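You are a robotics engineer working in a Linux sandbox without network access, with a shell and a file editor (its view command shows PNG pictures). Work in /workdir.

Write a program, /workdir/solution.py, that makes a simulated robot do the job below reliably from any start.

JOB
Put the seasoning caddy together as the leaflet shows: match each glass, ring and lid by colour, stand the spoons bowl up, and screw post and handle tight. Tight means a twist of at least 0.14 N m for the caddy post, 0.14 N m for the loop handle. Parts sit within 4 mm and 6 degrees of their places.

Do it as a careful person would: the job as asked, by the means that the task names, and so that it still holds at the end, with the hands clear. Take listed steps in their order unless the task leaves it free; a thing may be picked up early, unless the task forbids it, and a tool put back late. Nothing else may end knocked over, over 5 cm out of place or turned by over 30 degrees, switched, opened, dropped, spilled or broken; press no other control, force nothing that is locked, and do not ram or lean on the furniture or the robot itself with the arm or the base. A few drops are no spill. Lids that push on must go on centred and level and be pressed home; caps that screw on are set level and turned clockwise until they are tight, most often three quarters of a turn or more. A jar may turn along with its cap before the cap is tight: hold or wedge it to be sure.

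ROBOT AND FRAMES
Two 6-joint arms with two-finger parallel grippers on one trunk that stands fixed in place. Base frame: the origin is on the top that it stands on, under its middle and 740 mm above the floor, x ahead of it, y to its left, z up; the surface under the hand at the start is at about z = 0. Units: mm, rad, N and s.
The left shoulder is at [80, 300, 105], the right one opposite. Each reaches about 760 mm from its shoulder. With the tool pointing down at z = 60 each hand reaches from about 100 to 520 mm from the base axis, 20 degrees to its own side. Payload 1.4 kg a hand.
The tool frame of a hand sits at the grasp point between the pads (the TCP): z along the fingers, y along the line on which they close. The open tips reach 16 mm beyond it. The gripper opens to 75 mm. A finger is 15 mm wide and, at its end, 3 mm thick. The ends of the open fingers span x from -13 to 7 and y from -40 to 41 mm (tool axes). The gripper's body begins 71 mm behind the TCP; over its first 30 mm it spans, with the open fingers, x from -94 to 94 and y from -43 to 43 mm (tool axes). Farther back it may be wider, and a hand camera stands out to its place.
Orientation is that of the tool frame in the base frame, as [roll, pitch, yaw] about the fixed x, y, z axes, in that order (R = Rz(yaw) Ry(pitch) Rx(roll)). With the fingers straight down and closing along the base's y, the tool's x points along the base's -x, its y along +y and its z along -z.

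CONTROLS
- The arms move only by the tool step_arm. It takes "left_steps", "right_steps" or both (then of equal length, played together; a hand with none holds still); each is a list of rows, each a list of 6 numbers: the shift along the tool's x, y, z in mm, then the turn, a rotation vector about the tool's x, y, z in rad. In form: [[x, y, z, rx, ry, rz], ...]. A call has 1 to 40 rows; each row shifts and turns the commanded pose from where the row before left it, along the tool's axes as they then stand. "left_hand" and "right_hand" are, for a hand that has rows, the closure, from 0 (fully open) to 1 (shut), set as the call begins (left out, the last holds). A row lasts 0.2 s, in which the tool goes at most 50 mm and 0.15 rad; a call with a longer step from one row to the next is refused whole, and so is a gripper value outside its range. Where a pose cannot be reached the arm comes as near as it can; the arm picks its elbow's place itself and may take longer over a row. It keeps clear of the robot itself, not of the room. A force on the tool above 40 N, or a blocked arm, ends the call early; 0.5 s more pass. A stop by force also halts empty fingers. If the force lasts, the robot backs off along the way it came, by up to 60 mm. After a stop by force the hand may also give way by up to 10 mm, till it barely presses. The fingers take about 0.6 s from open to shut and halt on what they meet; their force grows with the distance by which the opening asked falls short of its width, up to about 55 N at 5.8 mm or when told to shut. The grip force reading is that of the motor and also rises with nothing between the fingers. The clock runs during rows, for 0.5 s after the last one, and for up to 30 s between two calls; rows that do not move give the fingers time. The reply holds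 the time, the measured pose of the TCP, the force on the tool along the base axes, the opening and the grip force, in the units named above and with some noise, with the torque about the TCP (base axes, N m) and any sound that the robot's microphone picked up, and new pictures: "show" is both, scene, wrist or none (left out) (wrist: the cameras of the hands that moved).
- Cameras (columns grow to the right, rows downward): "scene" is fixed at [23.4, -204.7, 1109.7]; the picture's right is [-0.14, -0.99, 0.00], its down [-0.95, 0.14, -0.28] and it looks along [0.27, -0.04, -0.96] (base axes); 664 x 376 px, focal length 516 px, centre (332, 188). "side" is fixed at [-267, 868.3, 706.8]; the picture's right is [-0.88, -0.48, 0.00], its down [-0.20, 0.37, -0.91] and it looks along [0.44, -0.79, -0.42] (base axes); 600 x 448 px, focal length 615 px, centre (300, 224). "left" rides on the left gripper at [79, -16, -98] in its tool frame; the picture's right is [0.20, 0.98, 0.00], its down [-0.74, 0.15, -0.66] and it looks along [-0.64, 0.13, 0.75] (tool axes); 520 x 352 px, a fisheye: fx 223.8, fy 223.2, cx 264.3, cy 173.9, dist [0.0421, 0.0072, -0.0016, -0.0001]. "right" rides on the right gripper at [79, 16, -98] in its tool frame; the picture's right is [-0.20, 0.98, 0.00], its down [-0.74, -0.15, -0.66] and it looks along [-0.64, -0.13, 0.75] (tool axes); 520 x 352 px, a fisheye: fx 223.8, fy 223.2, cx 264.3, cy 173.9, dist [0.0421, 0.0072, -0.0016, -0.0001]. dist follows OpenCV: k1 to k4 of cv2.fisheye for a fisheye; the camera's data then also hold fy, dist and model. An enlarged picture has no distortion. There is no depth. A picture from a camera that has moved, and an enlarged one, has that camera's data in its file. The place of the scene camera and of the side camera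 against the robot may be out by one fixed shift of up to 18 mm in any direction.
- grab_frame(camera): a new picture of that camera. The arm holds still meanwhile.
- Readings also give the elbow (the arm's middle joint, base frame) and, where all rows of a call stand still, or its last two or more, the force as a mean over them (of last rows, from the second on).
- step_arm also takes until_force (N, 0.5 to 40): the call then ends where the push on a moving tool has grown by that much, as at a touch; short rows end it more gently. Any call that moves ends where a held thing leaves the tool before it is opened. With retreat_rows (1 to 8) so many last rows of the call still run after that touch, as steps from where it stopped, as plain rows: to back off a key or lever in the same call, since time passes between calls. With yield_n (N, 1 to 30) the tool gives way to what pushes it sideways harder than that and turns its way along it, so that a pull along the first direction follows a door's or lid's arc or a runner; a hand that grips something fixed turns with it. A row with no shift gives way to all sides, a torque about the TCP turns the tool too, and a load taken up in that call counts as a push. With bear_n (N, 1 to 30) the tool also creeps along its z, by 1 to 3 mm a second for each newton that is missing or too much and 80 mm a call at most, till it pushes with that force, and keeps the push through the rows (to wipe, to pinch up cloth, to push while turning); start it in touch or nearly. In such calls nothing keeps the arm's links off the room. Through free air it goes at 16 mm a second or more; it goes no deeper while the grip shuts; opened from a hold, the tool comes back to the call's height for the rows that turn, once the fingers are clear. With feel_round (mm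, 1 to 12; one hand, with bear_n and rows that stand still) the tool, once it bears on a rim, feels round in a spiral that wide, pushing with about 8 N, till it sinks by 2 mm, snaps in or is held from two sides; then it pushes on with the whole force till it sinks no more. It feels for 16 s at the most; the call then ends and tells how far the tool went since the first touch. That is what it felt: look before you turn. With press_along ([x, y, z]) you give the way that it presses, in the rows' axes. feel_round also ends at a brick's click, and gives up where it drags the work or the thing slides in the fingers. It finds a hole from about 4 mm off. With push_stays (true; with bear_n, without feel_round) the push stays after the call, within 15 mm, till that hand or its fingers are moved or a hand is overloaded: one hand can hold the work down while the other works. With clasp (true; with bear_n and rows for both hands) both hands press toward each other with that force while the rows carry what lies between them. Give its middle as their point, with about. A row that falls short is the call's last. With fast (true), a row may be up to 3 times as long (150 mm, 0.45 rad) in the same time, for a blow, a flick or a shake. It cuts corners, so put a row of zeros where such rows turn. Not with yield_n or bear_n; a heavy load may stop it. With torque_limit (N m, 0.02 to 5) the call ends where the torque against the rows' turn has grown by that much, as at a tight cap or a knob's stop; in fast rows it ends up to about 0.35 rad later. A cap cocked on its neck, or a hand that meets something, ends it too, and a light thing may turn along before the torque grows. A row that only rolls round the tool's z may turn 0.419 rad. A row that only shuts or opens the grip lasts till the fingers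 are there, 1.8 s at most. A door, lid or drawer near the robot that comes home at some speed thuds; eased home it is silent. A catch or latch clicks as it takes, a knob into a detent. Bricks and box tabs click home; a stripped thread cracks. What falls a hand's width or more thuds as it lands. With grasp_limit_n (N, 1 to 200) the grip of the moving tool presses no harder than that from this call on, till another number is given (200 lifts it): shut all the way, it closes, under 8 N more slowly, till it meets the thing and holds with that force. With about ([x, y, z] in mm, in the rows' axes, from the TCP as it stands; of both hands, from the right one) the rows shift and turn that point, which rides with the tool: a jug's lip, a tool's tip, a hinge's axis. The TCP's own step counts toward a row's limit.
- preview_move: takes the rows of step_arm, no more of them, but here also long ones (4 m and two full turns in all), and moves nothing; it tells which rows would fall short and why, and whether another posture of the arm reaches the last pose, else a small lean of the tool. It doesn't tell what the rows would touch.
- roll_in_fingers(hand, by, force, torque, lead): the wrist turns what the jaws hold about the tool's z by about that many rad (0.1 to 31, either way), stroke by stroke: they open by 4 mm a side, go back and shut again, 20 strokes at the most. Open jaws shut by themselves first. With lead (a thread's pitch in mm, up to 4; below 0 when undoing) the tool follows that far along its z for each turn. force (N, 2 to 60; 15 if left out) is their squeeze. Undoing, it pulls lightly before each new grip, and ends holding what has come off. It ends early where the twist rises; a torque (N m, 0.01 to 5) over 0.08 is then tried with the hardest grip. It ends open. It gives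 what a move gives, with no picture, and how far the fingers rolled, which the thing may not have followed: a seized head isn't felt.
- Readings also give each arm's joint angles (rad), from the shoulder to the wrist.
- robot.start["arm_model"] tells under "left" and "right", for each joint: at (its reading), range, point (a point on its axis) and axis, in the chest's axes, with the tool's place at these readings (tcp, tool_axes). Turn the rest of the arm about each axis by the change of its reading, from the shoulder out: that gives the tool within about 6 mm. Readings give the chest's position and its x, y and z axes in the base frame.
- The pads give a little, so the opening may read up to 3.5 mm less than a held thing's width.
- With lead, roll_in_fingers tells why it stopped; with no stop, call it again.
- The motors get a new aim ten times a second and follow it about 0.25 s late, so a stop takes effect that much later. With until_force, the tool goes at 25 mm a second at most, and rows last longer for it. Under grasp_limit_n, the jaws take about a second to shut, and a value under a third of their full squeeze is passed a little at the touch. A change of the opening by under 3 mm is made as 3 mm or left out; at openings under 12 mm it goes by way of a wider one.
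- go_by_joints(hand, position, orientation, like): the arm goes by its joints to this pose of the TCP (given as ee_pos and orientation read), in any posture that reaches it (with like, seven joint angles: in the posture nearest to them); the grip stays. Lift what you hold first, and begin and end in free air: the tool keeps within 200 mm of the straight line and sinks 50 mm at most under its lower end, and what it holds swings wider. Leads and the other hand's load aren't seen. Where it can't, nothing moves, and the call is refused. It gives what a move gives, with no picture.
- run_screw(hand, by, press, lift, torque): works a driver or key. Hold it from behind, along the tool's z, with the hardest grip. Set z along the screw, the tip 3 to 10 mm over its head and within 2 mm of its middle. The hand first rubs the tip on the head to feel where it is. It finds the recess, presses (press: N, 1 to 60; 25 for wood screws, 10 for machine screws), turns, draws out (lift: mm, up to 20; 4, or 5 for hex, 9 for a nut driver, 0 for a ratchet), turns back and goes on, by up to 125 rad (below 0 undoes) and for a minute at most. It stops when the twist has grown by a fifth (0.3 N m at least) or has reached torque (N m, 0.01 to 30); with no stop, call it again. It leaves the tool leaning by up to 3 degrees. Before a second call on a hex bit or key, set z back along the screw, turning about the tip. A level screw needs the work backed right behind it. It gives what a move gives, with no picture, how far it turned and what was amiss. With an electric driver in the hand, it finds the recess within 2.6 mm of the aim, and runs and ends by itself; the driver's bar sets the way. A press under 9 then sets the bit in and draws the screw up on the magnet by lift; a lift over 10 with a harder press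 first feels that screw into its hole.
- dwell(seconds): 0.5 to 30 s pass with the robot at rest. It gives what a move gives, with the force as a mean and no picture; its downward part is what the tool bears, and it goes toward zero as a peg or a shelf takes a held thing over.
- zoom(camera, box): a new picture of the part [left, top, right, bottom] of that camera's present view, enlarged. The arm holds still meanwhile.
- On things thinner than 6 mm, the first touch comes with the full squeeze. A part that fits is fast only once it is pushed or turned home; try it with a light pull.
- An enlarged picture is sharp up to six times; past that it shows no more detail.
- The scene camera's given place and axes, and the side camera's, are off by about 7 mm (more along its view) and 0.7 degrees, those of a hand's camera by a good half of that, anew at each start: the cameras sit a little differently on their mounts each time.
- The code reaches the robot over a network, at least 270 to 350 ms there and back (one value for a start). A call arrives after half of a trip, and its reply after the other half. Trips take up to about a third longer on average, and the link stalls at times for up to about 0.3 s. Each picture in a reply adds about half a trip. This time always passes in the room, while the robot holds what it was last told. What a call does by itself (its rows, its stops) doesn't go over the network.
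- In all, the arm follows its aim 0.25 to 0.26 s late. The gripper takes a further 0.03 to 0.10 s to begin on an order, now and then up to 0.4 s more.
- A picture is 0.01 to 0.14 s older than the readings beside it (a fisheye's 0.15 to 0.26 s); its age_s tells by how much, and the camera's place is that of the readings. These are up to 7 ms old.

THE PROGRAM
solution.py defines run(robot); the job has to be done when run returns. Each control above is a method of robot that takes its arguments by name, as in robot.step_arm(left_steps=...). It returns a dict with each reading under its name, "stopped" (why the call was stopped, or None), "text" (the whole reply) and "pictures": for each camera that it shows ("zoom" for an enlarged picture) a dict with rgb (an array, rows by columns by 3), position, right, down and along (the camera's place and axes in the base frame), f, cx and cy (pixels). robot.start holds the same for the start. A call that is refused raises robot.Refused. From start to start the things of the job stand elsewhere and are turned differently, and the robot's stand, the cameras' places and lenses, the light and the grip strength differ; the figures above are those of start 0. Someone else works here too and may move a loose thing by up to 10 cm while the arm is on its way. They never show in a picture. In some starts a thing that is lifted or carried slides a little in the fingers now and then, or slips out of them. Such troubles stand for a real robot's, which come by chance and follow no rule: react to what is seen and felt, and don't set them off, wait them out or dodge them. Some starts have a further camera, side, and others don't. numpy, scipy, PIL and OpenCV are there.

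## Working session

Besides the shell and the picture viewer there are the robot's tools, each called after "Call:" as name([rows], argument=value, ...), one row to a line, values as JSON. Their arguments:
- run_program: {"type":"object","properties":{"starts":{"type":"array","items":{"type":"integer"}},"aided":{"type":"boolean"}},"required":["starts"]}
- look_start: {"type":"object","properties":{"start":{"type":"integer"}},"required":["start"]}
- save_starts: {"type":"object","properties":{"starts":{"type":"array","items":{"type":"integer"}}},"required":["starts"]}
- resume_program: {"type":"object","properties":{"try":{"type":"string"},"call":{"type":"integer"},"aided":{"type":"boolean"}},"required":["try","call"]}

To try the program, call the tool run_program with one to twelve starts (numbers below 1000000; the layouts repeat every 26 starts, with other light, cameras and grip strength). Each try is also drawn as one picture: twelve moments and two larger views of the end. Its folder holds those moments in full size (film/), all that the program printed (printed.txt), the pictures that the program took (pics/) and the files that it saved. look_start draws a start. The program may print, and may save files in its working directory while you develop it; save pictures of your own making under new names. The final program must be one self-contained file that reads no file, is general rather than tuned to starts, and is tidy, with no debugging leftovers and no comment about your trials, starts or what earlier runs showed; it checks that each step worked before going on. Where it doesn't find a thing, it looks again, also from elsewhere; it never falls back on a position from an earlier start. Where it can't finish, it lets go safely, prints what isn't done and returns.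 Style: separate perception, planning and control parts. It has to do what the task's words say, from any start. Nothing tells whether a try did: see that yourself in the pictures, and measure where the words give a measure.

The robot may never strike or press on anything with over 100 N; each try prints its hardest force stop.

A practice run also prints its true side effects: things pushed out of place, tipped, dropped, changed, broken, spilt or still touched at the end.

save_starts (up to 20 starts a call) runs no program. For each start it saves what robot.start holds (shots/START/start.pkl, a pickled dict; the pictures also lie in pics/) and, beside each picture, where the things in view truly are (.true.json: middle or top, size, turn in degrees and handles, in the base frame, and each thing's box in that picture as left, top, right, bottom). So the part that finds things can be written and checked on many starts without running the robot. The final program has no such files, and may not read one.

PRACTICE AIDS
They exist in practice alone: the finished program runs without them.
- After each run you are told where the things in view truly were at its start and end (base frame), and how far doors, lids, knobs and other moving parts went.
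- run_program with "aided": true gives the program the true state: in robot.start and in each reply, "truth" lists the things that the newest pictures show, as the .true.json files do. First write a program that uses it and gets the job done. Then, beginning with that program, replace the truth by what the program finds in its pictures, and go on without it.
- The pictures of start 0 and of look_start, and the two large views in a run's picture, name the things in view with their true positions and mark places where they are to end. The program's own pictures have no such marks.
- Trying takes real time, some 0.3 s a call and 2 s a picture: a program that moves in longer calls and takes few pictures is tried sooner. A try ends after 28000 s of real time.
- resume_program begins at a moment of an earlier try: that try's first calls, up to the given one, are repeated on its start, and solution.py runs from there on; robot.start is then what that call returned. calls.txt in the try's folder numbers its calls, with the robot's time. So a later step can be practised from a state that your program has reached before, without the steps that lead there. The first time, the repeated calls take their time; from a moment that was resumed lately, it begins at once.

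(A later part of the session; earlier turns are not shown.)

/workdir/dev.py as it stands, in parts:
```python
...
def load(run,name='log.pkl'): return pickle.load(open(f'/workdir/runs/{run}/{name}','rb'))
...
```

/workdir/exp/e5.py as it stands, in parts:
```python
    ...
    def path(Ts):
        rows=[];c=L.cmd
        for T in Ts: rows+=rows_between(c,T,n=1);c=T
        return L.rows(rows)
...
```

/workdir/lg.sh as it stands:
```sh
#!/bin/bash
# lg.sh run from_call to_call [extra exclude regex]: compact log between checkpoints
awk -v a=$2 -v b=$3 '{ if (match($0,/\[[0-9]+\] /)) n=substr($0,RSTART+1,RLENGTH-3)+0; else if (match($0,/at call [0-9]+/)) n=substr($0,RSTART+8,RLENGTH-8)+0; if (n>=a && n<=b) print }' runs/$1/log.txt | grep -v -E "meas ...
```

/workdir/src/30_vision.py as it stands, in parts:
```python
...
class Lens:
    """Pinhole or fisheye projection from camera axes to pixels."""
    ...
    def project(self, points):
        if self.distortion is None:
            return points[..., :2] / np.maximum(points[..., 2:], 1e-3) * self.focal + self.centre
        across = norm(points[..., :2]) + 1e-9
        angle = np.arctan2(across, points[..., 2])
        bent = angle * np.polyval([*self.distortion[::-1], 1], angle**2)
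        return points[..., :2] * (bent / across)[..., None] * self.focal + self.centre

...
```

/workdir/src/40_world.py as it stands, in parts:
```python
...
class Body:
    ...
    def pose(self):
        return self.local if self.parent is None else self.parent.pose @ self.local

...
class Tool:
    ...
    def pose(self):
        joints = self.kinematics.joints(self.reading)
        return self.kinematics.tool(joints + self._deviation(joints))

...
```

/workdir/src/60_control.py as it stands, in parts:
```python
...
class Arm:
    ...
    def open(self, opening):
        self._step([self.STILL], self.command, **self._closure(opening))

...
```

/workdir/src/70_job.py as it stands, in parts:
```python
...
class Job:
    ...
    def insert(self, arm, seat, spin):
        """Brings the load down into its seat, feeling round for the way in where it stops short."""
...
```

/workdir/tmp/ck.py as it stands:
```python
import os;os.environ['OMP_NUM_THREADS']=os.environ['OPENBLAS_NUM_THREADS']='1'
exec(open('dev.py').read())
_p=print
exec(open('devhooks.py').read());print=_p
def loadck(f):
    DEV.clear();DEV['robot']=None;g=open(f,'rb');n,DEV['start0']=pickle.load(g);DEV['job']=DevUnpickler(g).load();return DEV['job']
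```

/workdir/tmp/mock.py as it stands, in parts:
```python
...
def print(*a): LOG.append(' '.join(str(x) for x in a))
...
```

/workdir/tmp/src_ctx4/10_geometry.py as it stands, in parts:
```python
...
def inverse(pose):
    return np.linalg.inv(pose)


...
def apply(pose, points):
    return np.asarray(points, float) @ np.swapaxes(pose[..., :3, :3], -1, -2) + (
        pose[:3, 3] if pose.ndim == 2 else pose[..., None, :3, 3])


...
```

```bash
cd /workdir && W=165 ./lg.sh 022_start12 16 420 "foot|ring frame: q|offset|grip error|glass: q|lid: q|stand: q|rack: q|stroke|pressed to -?0" | head -170
```

```text
 [16] right ring frame: q 0.71 d [3.9 -0.9 -2.7] [-0.8 0.2 -1.1] m2 s0.0 T[342 72 26] y-88 t0 err[14.3 0. -0.]
 [16] right spoon rack: q 0.99 d [2.6 -3. -2.5] [0.2 0.7 0.4] m6 s0.0 
 [16] right stand: q 0.65 0.67 d [-1.6 -2.2 -0.3] [0.1 0.2 1.1] m0 s0.0 
 [16] right leaflet: hid q 0.00 d [0. -0. 0.] [0. -0. -0.] m0 s0.0 
 [16] right red lid: q 1.00 d [1.6 0.4 1.2] [-0.3 0.2 0.] m4 s0.0 T[510 -379 15] y-126 t0 err[17.5 0.4 -0.5]
 [16] right white lid: q 1.00 d [-0.5 -0.4 0.2] [-0. 0. 0.] m0 s0.0 T[291 -420 15] y-101 t0 err[16.5 0.4 -0.5]
 [16] right green lid: q 1.00 d [-0.6 -0.1 -0.] [0. -0. 0.] m0 s0.0 T[162 -455 15] y-65 t0 err[15.5 1.1 -0.5]
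 [16] right yellow lid: hid q 0.00 d [0. -0. -0.] [0. 0. -0.] m0 s0.0 T[103 148 15] y-52 t0 err[19. -1. -0.5]
 [16] right red glass: q 0.83 d [0.3 -1.4 -0.1] [0.2 -0.1 0.] m2 s0.0 T[382 -335 38] y-70 t0 err[15.8 -0.2 -0.]
 [16] right white glass: q 0.72 d [-0.4 -1.2 1.7] [0.3 -0.1 -0.] m3 s0.0 T[270 -332 38] y-69 t0 err[17. 0.4 0.]
 [16] right yellow glass: q 0.80 d [0.5 -0.9 -0.5] [0.4 -0.2 0.] m2 s0.0 T[202 34 38] y-61 t0 err[17.7 -0.1 -0.]
 [16] search right green glass: q 0.79 0.26 c [0.55 0.28] a [0.59 0.4] d [-0.3 -0.4 -0.] [0. 0. -0.] m0 s0.0 T[161 -328 38] y-119 t0 err[17.1 1.4 -0.]
== checkpoint 0 ring frame at call 16, clock 32.7, real 82
pick ring frame right G43.5,27 41 20 7.0
 [18] right ring frame: q 0.90 d [-14.2 6. 4.7] [1.7 1.2 0.2] m25 s0.1 T[342 72 26] y-88 t0 err[12.3 -4.8 -0.]
 [20] right ring frame: NO q 0.03 0.09 d [9.3 22.4 11.8] [1.6 -1.5 -1.2] m27 s0.1 T[360 165 26] y-87 t0 err[-5.7 -97.8 -0.]
Trouble: the ring frame is not seen where it should be.
 [28] search scene ring frame: q 0.91 c [0.81] a [0.74] d [0.1 0.3 -4.6] [-0.1 -0.2 1.] m1 s0.0 T[360 165 26] y-87 t0 err[12.4 -6.1 -0.]
pick ring frame left G43.5,27 -44 30 7.8
 [30] left ring frame: q 0.90 d [-13. 5.5 -3.1] [0.3 0.8 -1.7] m2 s0.0 T[360 165 26] y-87 t0 err[10.8 -4.8 -0.]
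 [32] left ring frame: q 0.92 d [0.1 -1.3 -0.7] [-0.1 0.1 0.] m2 s0.0 T[360 165 26] y-87 t0 err[10.2 -4.3 -0.]
width 24.7 42.1
 [37] left ring frame: q 0.89 d [0.3 -0.4 -0.4] [-0.1 0.1 -0.2] m0 s1.5 T[355 165 62] y-87 t2 err[10.7 -3.2 0.2]
 [39] left ring frame: q 0.94 d [0.1 -0. -0.1] [-0. 0. 0.] m0 s1.2 T[273 -140 126] y-87 t1 err[11.2 -0.2 -0.9]
 [42] left ring frame: q 0.94 d [0.1 -0. 0.1] [-0. -0. -0.] m0 s0.4 T[266 -142 108] y-87 t1 err[11.8 -0.6 -0.6]
 [44] left ring frame: q 0.94 d [0.1 -0. 0.1] [-0. -0. -0.] m0 s0.1 T[267 -142 112] y-87 t0 err[11.5 -0.9 -0.6]
 [46] left ring frame: q 0.93 d [0. 0. 0.1] [-0. -0. -0.] m0 s0.2 T[269 -142 111] y-87 t0 err[10.9 -0.8 -0.4]
 [48] left ring frame: q 0.93 d [-0. 0.1 0.1] [0.1 0. -0.] m0 s0.5 T[269 -142 42] y-87 t0 err[10.1 -3.7 -0.7]
 [51] left ring frame: q 0.94 d [-0.4 -0.4 -0.4] [-0.1 -0.1 -0.2] m4 s0.1 T[270 -142 42] y-87 t0 err[8.8 -3.2 0.1]
== checkpoint 1 post at call 51, clock 119.3, real 192
pick post right G32,22 76 40 4.7
 [56] right stand: q 0.90 d [-0.3 3.9 4.] [0.8 0.2 -0.2] m8 s0.0 
 [56] right post: q 0.82 d [-0.9 -0.6 0.7] [0.7 -0.8 0.] m6 s0.6 T[189 270 44] y-63 t0 err[10.8 -3.6 0.1]
 [58] right stand: q 0.83 d [1.4 -0.7 -0.6] [0.1 0.7 -0.1] m9 s0.1 
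 [58] right post: q 0.87 d [0.2 -0.8 0.7] [0.3 -0.2 0.] m3 s0.6 T[189 270 44] y-63 t0 err[10.8 -3.7 0.4]
width 20.9 41.4
 [62] right post: q 0.76 d [-0.5 -0.7 1.6] [0.7 -0.2 0.4] m4 s1.5 T[189 268 79] y-63 t1 err[10.6 -4.6 -0.4]
DROPPED post at [186.9 208.77 110.85]
== checkpoint dropped post at call 65, clock 160.8, real 229
Trouble: dropped on purpose.
 [77] search scene post: q 0.69 0.67 0.32 0.40 0.42 0.46 0.40 c [0.66 0.67 0.73 0.51 0.46 0.46 0.26] a [0.66 0.63 0.46 0.54 0.6 0.51 0.55] d [-0.6 0.7 -7.4] [-0.1 2.
Trouble: no hand can bring the post to its place.
Trouble: no hand can bring the post to its place.
Trouble: no hand can bring the post to its place.
Trouble: no hand can bring the post to its place.
Trouble: no hand can bring the post to its place.
Trouble: no hand can bring the post to its place.
Traceback (most recent call last):
<run_path>.Trouble: the post could not be fitted

== checkpoint 2 yellow glass at call 102, clock 179.1, real 341
pick yellow glass right G58,54 65 20 3.4
 [104] right yellow glass: q 0.77 d [0. -3.1 2.4] [0.5 0.2 -0.1] m10 s0.1 T[202 34 38] y-61 t0 err[9.5 -4.8 0.]
 [107] right yellow glass: q 0.80 d [-0.5 -0.5 0.1] [0.4 0.3 0.] m5 s0.2 T[202 34 38] y-61 t0 err[9.6 -4.9 0.]
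width 55.4 31.7
 [112] right yellow glass: q 0.81 d [-0.5 1.5 -0.5] [0.7 0.4 0.2] m4 s1.2 T[201 32 75] y-61 t1 err[9.9 -5.9 -0.8]
 [114] right ring frame: q 0.91 d [-3.2 -2.7 -4.6] [-0.4 0.4 1.2] m13 s0.2 T[270 -142 42] y-87 t0 err[11.6 -3.1 -0.]
 [114] right yellow glass: q 0.87 d [-0.5 0. 0.1] [-0.2 0.1 0.] m1 s0.4 T[239 -174 117] y-105 t1 err[10.8 -3.8 -0.3]
 [117] right ring frame: q 0.86 d [-0.4 0.2 -0.3] [0.1 -0.2 0.2] m1 s0.2 T[270 -142 42] y-87 t0 err[11.6 -3.1 -0.]
 [117] right yellow glass: q 0.91 d [-0.5 0. 0.3] [-0.1 0.1 0.] m1 s0.2 T[239 -177 95] y-105 t1 err[10.5 -3.2 -0.2]
 [119] right ring frame: q 0.88 d [-0.3 0.5 -0.7] [-0. -0.2 0.2] m3 s0.2 T[270 -142 42] y-87 t0 err[11.5 -3. -0.]
 [119] right yellow glass: q 0.79 d [-0.6 -0.2 0.2] [-0.2 0.1 -0.] m0 s0.3 T[240 -177 54] y-106 t0 err[10.6 -2.8 -0.6]
 [122] right ring frame: q 0.88 d [0.1 -0. -0.2] [0.1 -0.3 0.2] m2 s0.2 T[270 -142 42] y-87 t0 err[11.5 -3. -0.]
 [122] right yellow glass: q 0.79 d [-0.1 -0.4 0.5] [0.2 -0.2 0.] m3 s0.2 T[240 -177 54] y-106 t0 err[10.3 -3. 0.2]
== checkpoint 3 yellow lid at call 122, clock 277.7, real 427
pick yellow lid right G22,19 83 20 5.6
 [124] right yellow lid: q 0.97 d [0.1 4.9 4.5] [1. 0.3 -0.] m16 s0.1 T[103 148 15] y-52 t0 err[10.5 -5.5 -0.5]
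 [127] right yellow lid: q 0.98 d [0.3 0.3 -0.5] [0.1 0.6 -0.1] m7 s0.2 T[103 148 15] y-52 t0 err[10.5 -5.5 -0.5]
width 18.0 25.8
 [132] right yellow lid: q 0.81 d [-0.3 0.6 -0.] [0.2 0.9 0.3] m3 s1.1 T[103 147 50] y-52 t1 err[11.5 -5.6 0.1]
 [134] TEXT heard: thud
DROPPED yellow lid at [186.32 75.92 147.87]
== checkpoint dropped yellow lid at call 135, clock 306.4, real 465
Trouble: dropped on purpose.
 [146] search scene yellow lid: q 1.00 c [0.92] a [0.95] d [0.8 1.4 -1.3] [-0.3 0. 0.] m0 s0.0 T[151 105 15] y-59 t0 err[9.9 -5.1 -0.5]
pick yellow lid right G22,19 36 15 6.0
 [148] right yellow lid: q 0.99 d [-1.1 -0.4 -1.] [-0.2 0.3 0.] m2 s0.0 T[151 105 15] y-59 t0 err[9.3 -5.2 -0.5]
 [150] right yellow lid: q 0.99 d [-0.5 0.5 -0.7] [-0.2 0.3 0.] m3 s0.1 T[151 105 15] y-59 t0 err[9.4 -4.7 -0.5]
width 17.8 26.5
 [155] right yellow lid: q 0.97 d [-0.6 -0.6 0.1] [-0.4 0. -0.1] m1 s1.4 T[150 104 50] y-59 t1 err[10.3 -4.1 0.6]
 [157] right ring frame: q 0.88 d [-0.5 -3. -2.9] [-0.2 0.1 0.] m9 s0.2 T[270 -142 42] y-87 t0 err[10.2 -3.9 -0.]
 [157] right yellow glass: q 0.71 d [0.1 -0.3 0.4] [0.2 0. 0.] m2 s0.2 T[240 -177 54] y-106 t0 err[9.3 -4. 0.1]
 [157] right yellow lid: q 0.98 d [-0.1 -0. 0.1] [-0. -0.1 -0.] m0 s0.6 T[240 -175 134] y-63 t0 err[10.5 -3.4 -1.6]
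 [160] right ring frame: q 0.89 d [0.5 0.4 -0.8] [0.2 -0.3 0.1] m3 s0.2 T[270 -142 42] y-87 t0 err[10.2 -3.9 -0.]
 [160] right yellow glass: q 0.73 d [-0.1 -0.1 0.2] [0.2 -0. 0.] m1 s0.2 T[240 -177 54] y-106 t0 err[9.3 -4. 0.1]
 [160] right yellow lid: q 0.97 d [-0. 0. -0.] [0.1 -0. 0.] m0 s0.1 T[239 -178 112] y-63 t0 err[10.9 -3.3 -1.6]
 [162] right ring frame: q 0.89 d [0.1 0.4 -0.8] [0. -0.3 0.1] m3 s0.2 T[270 -142 42] y-87 t0 err[10.2 -3.9 -0.]
 [162] right yellow glass: q 0.79 d [-0.3 -0.1 0.3] [0.2 -0.2 0.] m2 s0.2 T[240 -177 54] y-106 t0 err[9.2 -4. 0.1]
 [162] right yellow lid: q 0.95 d [-0.1 -0. 0.1] [-0.1 0.2 0.] m0 s0.6 T[241 -177 100] y-63 t0 err[10.4 -3.5 -1.1]
 [165] right ring frame: q 0.92 d [-0. 0.2 -0.5] [0.1 -0.3 0.2] m2 s0.2 T[270 -142 42] y-87 t0 err[10.2 -4. -0.]
 [165] right yellow glass: q 0.79 d [0.1 -0. 0.1] [-0. 0. 0.] m0 s0.2 T[240 -177 54] y-106 t0 err[9.3 -4. 0.1]
 [165] right yellow lid: q 0.97 d [1.3 -0. -0.1] [-0.1 -0.4 0.] m5 s0.3 T[241 -177 100] y-63 t0 err[9.2 -4. 0.]
== checkpoint 4 loop handle at call 165, clock 370.4, real 546
pick loop handle left G43,58 387 -5 5.8
 [168] left stand: q 0.23 0.93 d [-2.5 13.5 -1.4] [0.5 -0.1 -0.1] m7 s0.1 
 [168] left loop handle: q 0.78 d [-2.9 -1.8 0.3] [0.1 -1.3 0.9] m8 s0.4 T[274 313 51] y-63 t0 err[8.8 1.3 -0.1]
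 [170] left stand: q 0.98 d [-0.6 0.4 -0.2] [0. 0. 0.2] m0 s0.1 
 [170] left loop handle: q 0.72 d [-0.6 0.2 1.] [0.2 -0.1 -0.6] m2 s0.6 T[274 313 51] y-63 t0 err[8.9 2.3 0.]
width 58.3 41.8
 [173] TEXT stopped in row 6 (left hand): the held thing left the tool; the commanded pose is now the measured one
Trouble: the left arm was stopped: stopped in row 6 (left hand): the held thing left the tool; the commanded pose is now the measured one.
 [182] search scene loop handle: NO q 0.28 0.57 0.48 0.27 0.18 0.00 0.10 0.76 c [0.05 0.05 0.04 0.01 0.16 0.28 0.09 0.16] a [0.91 0.95 0.75 0.82 0.16 0.32 0.36 0.76]
 [184] left loop handle: q 0.62 0.65 d [5.3 -3.7 -0.2] [-2.2 -3.3 -0.1] m3 s4.9 T[273 312 51] y-63 t0 err[9.6 -1.2 -12.]
pick loop handle left G43,9 117 5 9.6
 [186] left loop handle: q 0.85 d [-7.9 0.8 5.3] [1.8 1.9 -2.3] m51 s3.6 T[273 312 51] y-63 t0 err[4.3 5.1 -9.1]
 [188] left loop handle: q 0.55 0.60 d [0.2 -2.6 2.6] [0.4 0.8 3.3] m5 s3.4 T[273 312 51] y-63 t0 err[4.3 3.8 -8.6]
width 8.4 40.4
 [192] left loop handle: q 0.69 d [1.2 -0.8 3.3] [-1.2 -0. 1.9] m13 s3.2 T[272 312 93] y-59 t1 err[4.3 4.1 -6.2]
DROPPED loop handle at [234.93 239.91 127.71]
== checkpoint dropped loop handle at call 195, clock 458.1, real 661
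Trouble: dropped on purpose.
 [204] search scene loop handle: q 0.92 0.69 0.45 0.52 0.37 c [0.87 0.75 0.73 0.54 0.41] a [0.9 0.85 0.72 0.77 0.86] d [-4. -0.1 -3.4] [-0.2 6.7 -0.6] m2 s96.4 T[299
pick loop handle right G47,58 86 45 11.7
 [207] right loop handle: q 0.77 d [-1.5 1.2 -3.5] [-0.7 -0.9 -0.3] m3 s95.9 T[299 234 8] y175 t96 err[5.5 -2.1 -0.5]
 [209] right loop handle: q 0.72 d [0.5 -0.4 -1.1] [-0.2 -0.4 -0.1] m2 s95.8 T[299 234 8] y175 t96 err[5.5 -2. -0.5]
width 58.3 42.2
 [213] right loop handle: q 0.80 d [-0.6 0.3 -0.2] [-0.1 0.4 -1.1] m2 s93.8 T[301 234 42] y176 t94 err[5.5 -2. -1.4]
 [214] TEXT right hand out of reach, approached as far as the arm can: row 28 (row 28: joint 4 at its end (1 is at the shoulder); short by 8.0 mm and 0.035 rad)
Trouble: the right arm was stopped: out of reach.
 [218] right ring frame: hid q 0.00 d [0. 0. -0.] [-0. 0. 0.] m0 s0.3 T[270 -142 42] y-87 t0 err[9.7 -2.3 -0.]
 [218] right post: q 0.76 d [-2.9 -0.8 1.4] [0.1 0.1 -0.1] m3 s88.5 T[107 215 11] y172 t90 err[7.4 -3.7 -1.4]
 [218] right loop handle: q 0.81 d [0.5 -0.2 0.5] [-0. 0.4 -0.6] m3 s0.6 T[105 195 108] y58 t1 err[9.6 -0.6 3.6]
 [220] right ring frame: hid q 0.00 d [-0. -0. 0.] [-0. 0. -0.] m0 s0.3 T[270 -142 42] y-87 t0 err[10.7 -2. -0.]
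 [220] right post: q 0.76 d [-0.8 0.7 -0.5] [-0.4 -0.2 0.1] m1 s88.4 T[107 215 11] y171 t90 err[7.3 -3.5 -1.3]
 [220] right loop handle: q 0.77 d [0.5 -0.2 -0.3] [0.5 0.1 -0.4] m1 s0.5 T[104 192 62] y59 t0 err[8.6 0.5 3.]
 [222] right ring frame: hid q 0.00 d [-0. -0. 0.] [-0. 0. -0.] m0 s0.3 T[270 -142 42] y-87 t0 err[10.7 -1.9 -0.]
 [222] right post: q 0.69 d [-0.5 0. -0.9] [-0.2 -0.1 0.1] m1 s88.4 T[107 215 11] y171 t90 err[7.2 -3.4 -1.4]
 [222] right loop handle: q 0.76 d [0.8 -0.3 -0.3] [1. 0.3 -0.3] m2 s0.9 T[103 193 61] y59 t1 err[9.1 0.2 2.9]
pressed to 14.8
 [225] right ring frame: q 0.90 d [0.2 2.5 0.] [-0.3 -0.3 0.1] m5 s0.3 T[270 -142 42] y-87 t0 err[10.8 -1.8 -0.]
 [225] right post: q 0.69 d [-0.5 0. -0.3] [-0.1 -0. 0.] m0 s88.3 T[107 215 11] y171 t90 err[7.2 -3.6 -1.4]
 [225] right loop handle: q 0.85 d [1.9 -1. -0.9] [2.9 0. -0.2] m6 s1.6 T[101 192 60] y60 t2 err[9. 0.9 1.8]
pressed to 12.6
 [228] right ring frame: hid q 0.00 d [-0. 0. -0.] [-0. -0. -0.] m0 s0.3 T[270 -142 42] y-87 t0 err[10.8 -1.8 -0.]
 [228] right post: q 0.75 d [-0.1 -0.4 0.2] [-0. -0. 0.] m0 s88.3 T[107 215 11] y169 t90 err[7.1 -3.6 -1.3]
 [228] right loop handle: q 0.89 d [3.2 -1.7 0.3] [4.5 -0.1 0.2] m14 s1.9 T[99 194 65] y61 t2 err[9.2 0.8 0.4]
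pressed to 16.1
Trouble: the loop handle stops 11 mm short of its place.
 [233] right ring frame: hid q 0.00 d [0. 0. -0.] [0. -0. 0.] m0 s0.3 T[270 -142 42] y-87 t0 err[10.8 -1.8 -0.]
 [233] right post: q 0.39 0.90 d [2.7 3.6 1.9] [2.1 -0.3 -0.2] m2 s89.3 T[107 215 11] y169 t90 err[9.3 -0.3 -1.2]
 [233] right loop handle: q 0.85 d [0.4 -0.2 -0.2] [0.7 0.2 -0.1] m1 s0.6 T[97 191 110] y60 t1 err[11.6 -0.3 1.3]
 [236] right ring frame: hid q 0.00 d [-0. -0. 0.] [0. 0. -0.] m0 s0.3 T[270 -142 42] y-87 t0 err[10.9 -1.8 -0.]
 [236] right post: q 0.61 0.72 d [-2.5 1.3 -0.2] [-0.7 -0. 0.2] m0 s89.0 T[107 215 11] y169 t90 err[7.2 0.7 -0.3]
 [236] right loop handle: q 0.90 d [-0.1 0.1 -0.7] [0.4 0.1 0.] m1 s0.2 T[105 195 65] y60 t1 err[8. -0.2 0.3]
 [239] right ring frame: hid q 0.00 d [0. 0. -0.] [0. -0. -0.] m0 s0.3 T[270 -142 42] y-87 t0 err[10.9 -1.8 -0.]
 [239] right post: q 0.84 d [-0.6 -0.2 -0.2] [-0. 0. 0.] m0 s89.0 T[107 215 11] y169 t90 err[7. 0.5 -0.3]
 [239] right loop handle: q 0.91 d [-0.1 0. -0.6] [0.3 0.1 -0.] m0 s0.1 T[105 196 64] y60 t1 err[7.5 0.2 0.]
 [241] right ring frame: q 0.94 d [0.7 1.3 -0.4] [-0.2 -0.2 -0.4] m3 s0.3 T[270 -142 42] y-87 t0 err[11. -1.7 -0.]
 [241] right post: q 0.91 d [1. -0.1 -0.5] [-0.3 -0. -0.1] m1 s88.7 T[107 215 11] y169 t90 err[7.1 0.4 -0.2]
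 [241] right loop handle: q 0.93 d [0.1 -0. -0.2] [0.2 0.1 -0.2] m0 s0.2 T[102 196 69] y60 t1 err[9.1 0.2 0.5]
 [243] right ring frame: hid q 0.00 d [-0. -0. 0.] [0. 0. 0.] m0 s0.3 T[270 -142 42] y-87 t0 err[11. -1.7 -0.]
 [243] right post: q 0.85 d [0.4 -0.2 0.2] [-0.1 0. -0.] m0 s88.6 T[107 215 11] y169 t90 err[7.2 0.4 -0.1]
 [243] right loop handle: q 0.92 d [0.2 -0.1 -0.3] [0.5 0. 0.] m0 s0.9 T[103 196 60] y60 t1 err[7.6 0.8 0.1]
pressed to 9.8
 [246] right ring frame: hid q 0.00 d [0. 0. 0.] [-0. 0. 0.] m0 s0.3 T[270 -142 42] y-87 t0 err[11. -1.7 -0.]
 [246] right post: q 0.77 d [0.1 0.3 0.1] [-0. 0. -0.] m0 s88.6 T[107 215 11] y169 t90 err[7.3 0.5 -0.1]
 [246] right loop handle: q 0.93 d [1.1 -0.6 -0.2] [1.8 0.1 -0.2] m2 s1.6 T[103 196 60] y60 t2 err[7.5 0.7 -0.6]
pressed to 9.1
 [249] right ring frame: hid q 0.00 d [-0. -0. -0.] [0. 0. -0.] m0 s0.3 T[270 -142 42] y-87 t0 err[11. -1.7 -0.]
 [249] right post: q 0.84 d [-0.1 0.5 0.1] [-0.1 -0. 0.] m0 s88.6 T[107 215 11] y169 t90 err[7.5 0.6 -0.]
 [249] right loop handle: q 0.90 d [1.5 -0.8 0.5] [1.7 0.1 -0.1] m2 s0.8 T[103 195 60] y60 t1 err[7.2 1. -0.7]
pressed to 8.9
Trouble: the loop handle stops 4 mm short of its place.
 [254] right ring frame: q 0.87 d [1.6 2.4 -0.2] [-0.2 -0.1 0.6] m7 s0.3 T[270 -142 42] y-87 t0 err[12.4 0.2 -0.1]
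 [254] right post: q 0.81 d [0.8 -0.8 -0.3] [0.3 -0.1 -0.] m1 s88.9 T[107 216 11] y169 t90 err[7.5 -0.6 0.3]
 [254] right loop handle: q 0.90 d [0.5 -0.1 0.5] [0.3 0.2 -0.2] m1 s0.8 T[102 195 115] y60 t1 err[8.9 -0.2 0.5]
 [257] right ring frame: hid q 0.00 d [0. 0. -0.] [0. 0. 0.] m0 s0.3 T[270 -142 42] y-87 t0 err[12.4 -0.2 -0.1]
 [257] right post: q 0.86 d [-0.4 0.7 -0.5] [-0.3 -0. 0.] m1 s88.8 T[107 216 11] y169 t90 err[7.5 -0.6 0.4]
 [257] right loop handle: q 0.84 d [-0.1 0. -0.2] [0. 0. 0.1] m0 s0.4 T[105 196 65] y60 t1 err[7.2 0.2 -0.1]
```

```bash
cd /workdir && cat > tmp/crop.py <<'EOF'
import sys;sys.path.insert(0,'/workdir')
exec(open('tmp/ck.py').read())
ims=[]
for run,n,name in [('022_start3',49,'post'),('022_start3',187,'loop handle'),('022_start3',254,'spoon'),('022_start12',77,'post'),('022_start12',182,'loop handle'),('022_start0',260,'loop handle')]:
    fs=sorted(glob.glob(f'runs/{run}/mosaic_*.png'));f=min(fs,key=lambda f:abs(int(f[-8:-4])-n));n=int(f[-8:-4])
    job=loadck(f'runs/{run}/pre_{n:04d}.pkl');m=pickle.load(open(f[:-3]+'pkl','rb'));im=cv2.imread(f);L=Lens(**m['lens'])
    ts=[t for t in m['truth'] if name in t['name'] and 'rack' not in t['name']];print(run,n,[(t['name'],np.round(t['centre']),round(t['yaw']),round(t['tilt'])) for t in ts])
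    c=ts[0]['centre'] if name!='spoon' else job.world.rack.pose[:3,3]
    p=L.project(apply(inverse(job.world.cameras['scene'].pose),np.array(c,float))).astype(int);h=130
    pad=cv2.copyMakeBorder(im,h,h,h,h,0);ims.append(cv2.resize(pad[p[1]:p[1]+2*h,p[0]:p[0]+2*h],(480,480),interpolation=cv2.INTER_CUBIC))
cv2.imwrite('tmp/m.jpg',np.vstack([np.hstack(ims[:3]),np.hstack(ims[3:])]))
EOF
python3 tmp/crop.py; W=250 ./lg.sh 022_start3 49 49;  W=250 ./lg.sh 022_start3 254 254; W=170 ./lg.sh 022_start0 216 300 "foot|ring frame: q|offset|grip error|glass: q|lid: q|stand: q|rack: q|stroke|pressed to -?0"
```

```text
022_start3 49 [('caddy post', array([377., 358.,  23.]), 28, 91)]
022_start3 187 [('loop handle', array([476., 370.,   8.]), 140, 96)]
022_start3 254 [('seasoning spoon', array([ 308., -436.,   63.]), -76, 0), ('seasoning spoon', array([ 362., -419.,   63.]), 59, 6), ('seasoning spoon', array([ 424., -407.,   63.]), -76, 0), ('seasoning spoon', array([ 569., -343.,    4.]), 54, 90)]
022_start12 77 [('caddy post', array([107., 215.,  11.]), 172, 90)]
022_start12 182 [('loop handle', array([273., 312.,  51.]), -63, 0)]
022_start0 260 [('loop handle', array([211., 151.,   8.]), -157, 96)]
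 [49] search scene post: q 0.34 0.15 0.37 0.47 0.67 0.85 0.51 0.00 c [0.24 0.12 0.25 0.07 0.25 0.16 0.24 0.15] a [0.77 0.9 0.67 0.83 0.9 0. 0.87 0.88] d [5.9 -11.2 -4.2] [0. 5.1 -0.] m7 s90.6 T[377 358 23] y28 t91 err[-1.3 6.4 -13.4]
Trouble: no hand can bring the post to its place.
 [254] search scene spoon 2: q 0.39 0.32 0.38 0.36 0.45 0.00 0.00 0.00 0.30 c [0.1 0.01 0.04 0.06 0.27 0.72 0.22 0.04 0.67] a [0.92 0.95 0.79 0.91 0.54 0.02 0.6 0.73 0.54] d [-16. -20. 1.6] [-0.2 -0.3 1.1] m18 s0.2 T[308 -436 63] y-76 t0 err[-279.3 4
Trouble: no hand can bring the spoon 2 to its place.
 [216] right ring frame: q 0.90 d [0.3 0.2 -0.] [0.1 0. 0.1] m0 s0.3 T[307 -187 42] y-89 t0 err[0.6 -2.3 0.1]
 [216] right red glass: q 0.78 d [-0.2 0.1 0.4] [-0.1 -0. 0.] m1 s0.3 T[340 -153 54] y-68 t0 err[0.1 -3.7 0.1]
 [216] right red lid: q 0.80 d [0.5 0.1 0.4] [-1.9 -0.7 -0.] m5 s1.9 T[341 -153 100] y36 t0 err[-0.9 -4.1 0.1]
== checkpoint 4 loop handle at call 216, clock 485.5, real 694
pick loop handle left G43,58 364 50 5.2
 [219] left stand: q 0.95 d [-0.4 -1. -0.8] [-0.2 0.1 -0.2] m1 s0.1 
 [219] left loop handle: q 0.86 d [-3.7 -0.4 1.] [-0.4 0.1 0.2] m4 s0.2 T[512 229 51] y-85 t0 err[6.6 -7.2 0.2]
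 [222] left stand: q 1.00 d [0.3 -0.5 0.8] [-0.1 -0.1 0.] m0 s0.1 
 [222] left loop handle: q 0.82 d [-0.1 -0.1 0.6] [-0.1 -0. -0.4] m1 s0.2 T[512 229 51] y-85 t0 err[7.6 -8.1 0.3]
width 58.2 43.9
 [227] left loop handle: q 0.63 0.64 d [-0.2 -0.1 -1.2] [0.4 -0.1 0.8] m0 s1.2 T[510 230 87] y-85 t1 err[8.4 -8.4 0.6]
 [229] TEXT heard: thud
DROPPED loop handle at [239.41 12.34 184.91]
== checkpoint dropped loop handle at call 230, clock 527.5, real 738
Trouble: dropped on purpose.
 [239] search scene loop handle: q 0.86 0.53 0.47 0.56 0.85 0.42 c [0.83 0.76 0.64 0.77 0.82 0.44] a [0.94 0.88 0.72 0.91 0.94 0.88] d [-7.7 -1.7 -4.8] [0.2 -10.6 1.1] m3
pick loop handle right G47,58 119 -10 14.6
 [242] right loop handle: q 0.65 d [-0.2 4.8 3.9] [-0.5 -1. 0.2] m10 s97.4 T[213 74 8] y-149 t96 err[6. 1.3 1.3]
 [245] right loop handle: q 0.48 0.52 d [0.5 -1.5 -0.7] [-1.3 0.1 0.] m0 s97.7 T[213 74 8] y-149 t96 err[6.1 1.4 1.1]
width 58.2 43.2
 [249] right loop handle: q 0.49 0.40 d [1.5 -2.9 -1.5] [-3.4 0.1 1.3] m14 s92.7 T[219 86 46] y-149 t94 err[7.1 -0.8 1.5]
 [250] TEXT stopped in row 8 (right hand): the held thing left the tool; the commanded pose is now the measured one
Trouble: the right arm was stopped: stopped in row 8 (right hand): the held thing left the tool; the commanded pose is now the measured one.
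 [260] search scene loop handle: q 0.66 0.59 0.60 0.45 0.59 0.66 c [0.79 0.77 0.65 0.45 0.76 0.79] a [0.87 0.89 0.75 0.73 0.89 0.86] d [-0.5 1.6 -3.7] [-0.2 -1.5 -0.1] m1
pick loop handle left G47,58 49 -25 9.7
 [262] left loop handle: NO q 0.40 0.42 d [-10.8 -1.5 9.3] [8.2 0.5 7.5] m6 s96.7 T[211 151 8] y-157 t96 err[-1.3 0.1 0.2]
Trouble: the loop handle is not seen where it should be.
 [270] search scene loop handle: q 0.66 0.58 0.52 0.57 0.43 c [0.79 0.76 0.75 0.44 0.45] a [0.88 0.89 0.83 0.85 0.74] d [1.8 2. -6.4] [-0.3 0.8 -0.4] m1 s96.6 T[211 151 8
pick loop handle left G47,58 41 -10 13.8
 [272] left loop handle: NO q 0.39 0.39 d [-9.8 0. 1.2] [1. 0.2 3.1] m2 s96.6 T[211 151 8] y-157 t96 err[-1.9 0.9 0.]
Trouble: the loop handle is not seen where it should be.
 [280] search scene loop handle: q 0.66 0.62 0.50 0.73 0.43 c [0.79 0.76 0.75 0.49 0.45] a [0.87 0.9 0.84 0.9 0.74] d [-3. 1.5 -1.8] [-0.1 0.1 14.] m5 s0.2 T[211 151 8] y
Trouble: no hand can bring the loop handle to its place.
Trouble: no hand can bring the loop handle to its place.
Trouble: no hand can bring the loop handle to its place.
Traceback (most recent call last):
<run_path>.Trouble: the loop handle could not be fitted

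== checkpoint 5 spoon 4 at call 290, clock 637.3, real 912
pick spoon 4 right G65,8.7 266 40 9.5
 [292] right spoon rack: q 0.99 d [-4.3 -3.7 -3.9] [-0.4 0.1 0.9] m16 s0.1 
 [292] right spoon 4: q 0.84 d [2.1 0.6 0.3] [0. -1.1 1.2] m2 s1.1 T[437 -665 63] y-110 t0 err[-10.7 -4.4 -0.8]
 [295] right spoon rack: q 0.99 d [-1.9 -0.5 -0.6] [-0.1 0.1 -0.] m3 s0.1 
 [295] right spoon 4: q 0.87 d [0.1 0.5 0.] [0. -0.1 -1.5] m0 s1.3 T[437 -665 63] y-110 t0 err[-10.8 -4.2 -0.8]
width 7.6 40.1
 [299] right spoon 4: q 0.89 d [-0.3 -3.8 1.1] [-0. 3.1 0.8] m4 s1.9 T[436 -665 107] y-110 t1 err[-10.9 -2.6 -0.3]
DROPPED spoon 4 at [475.21 -535.4 122.65]
```

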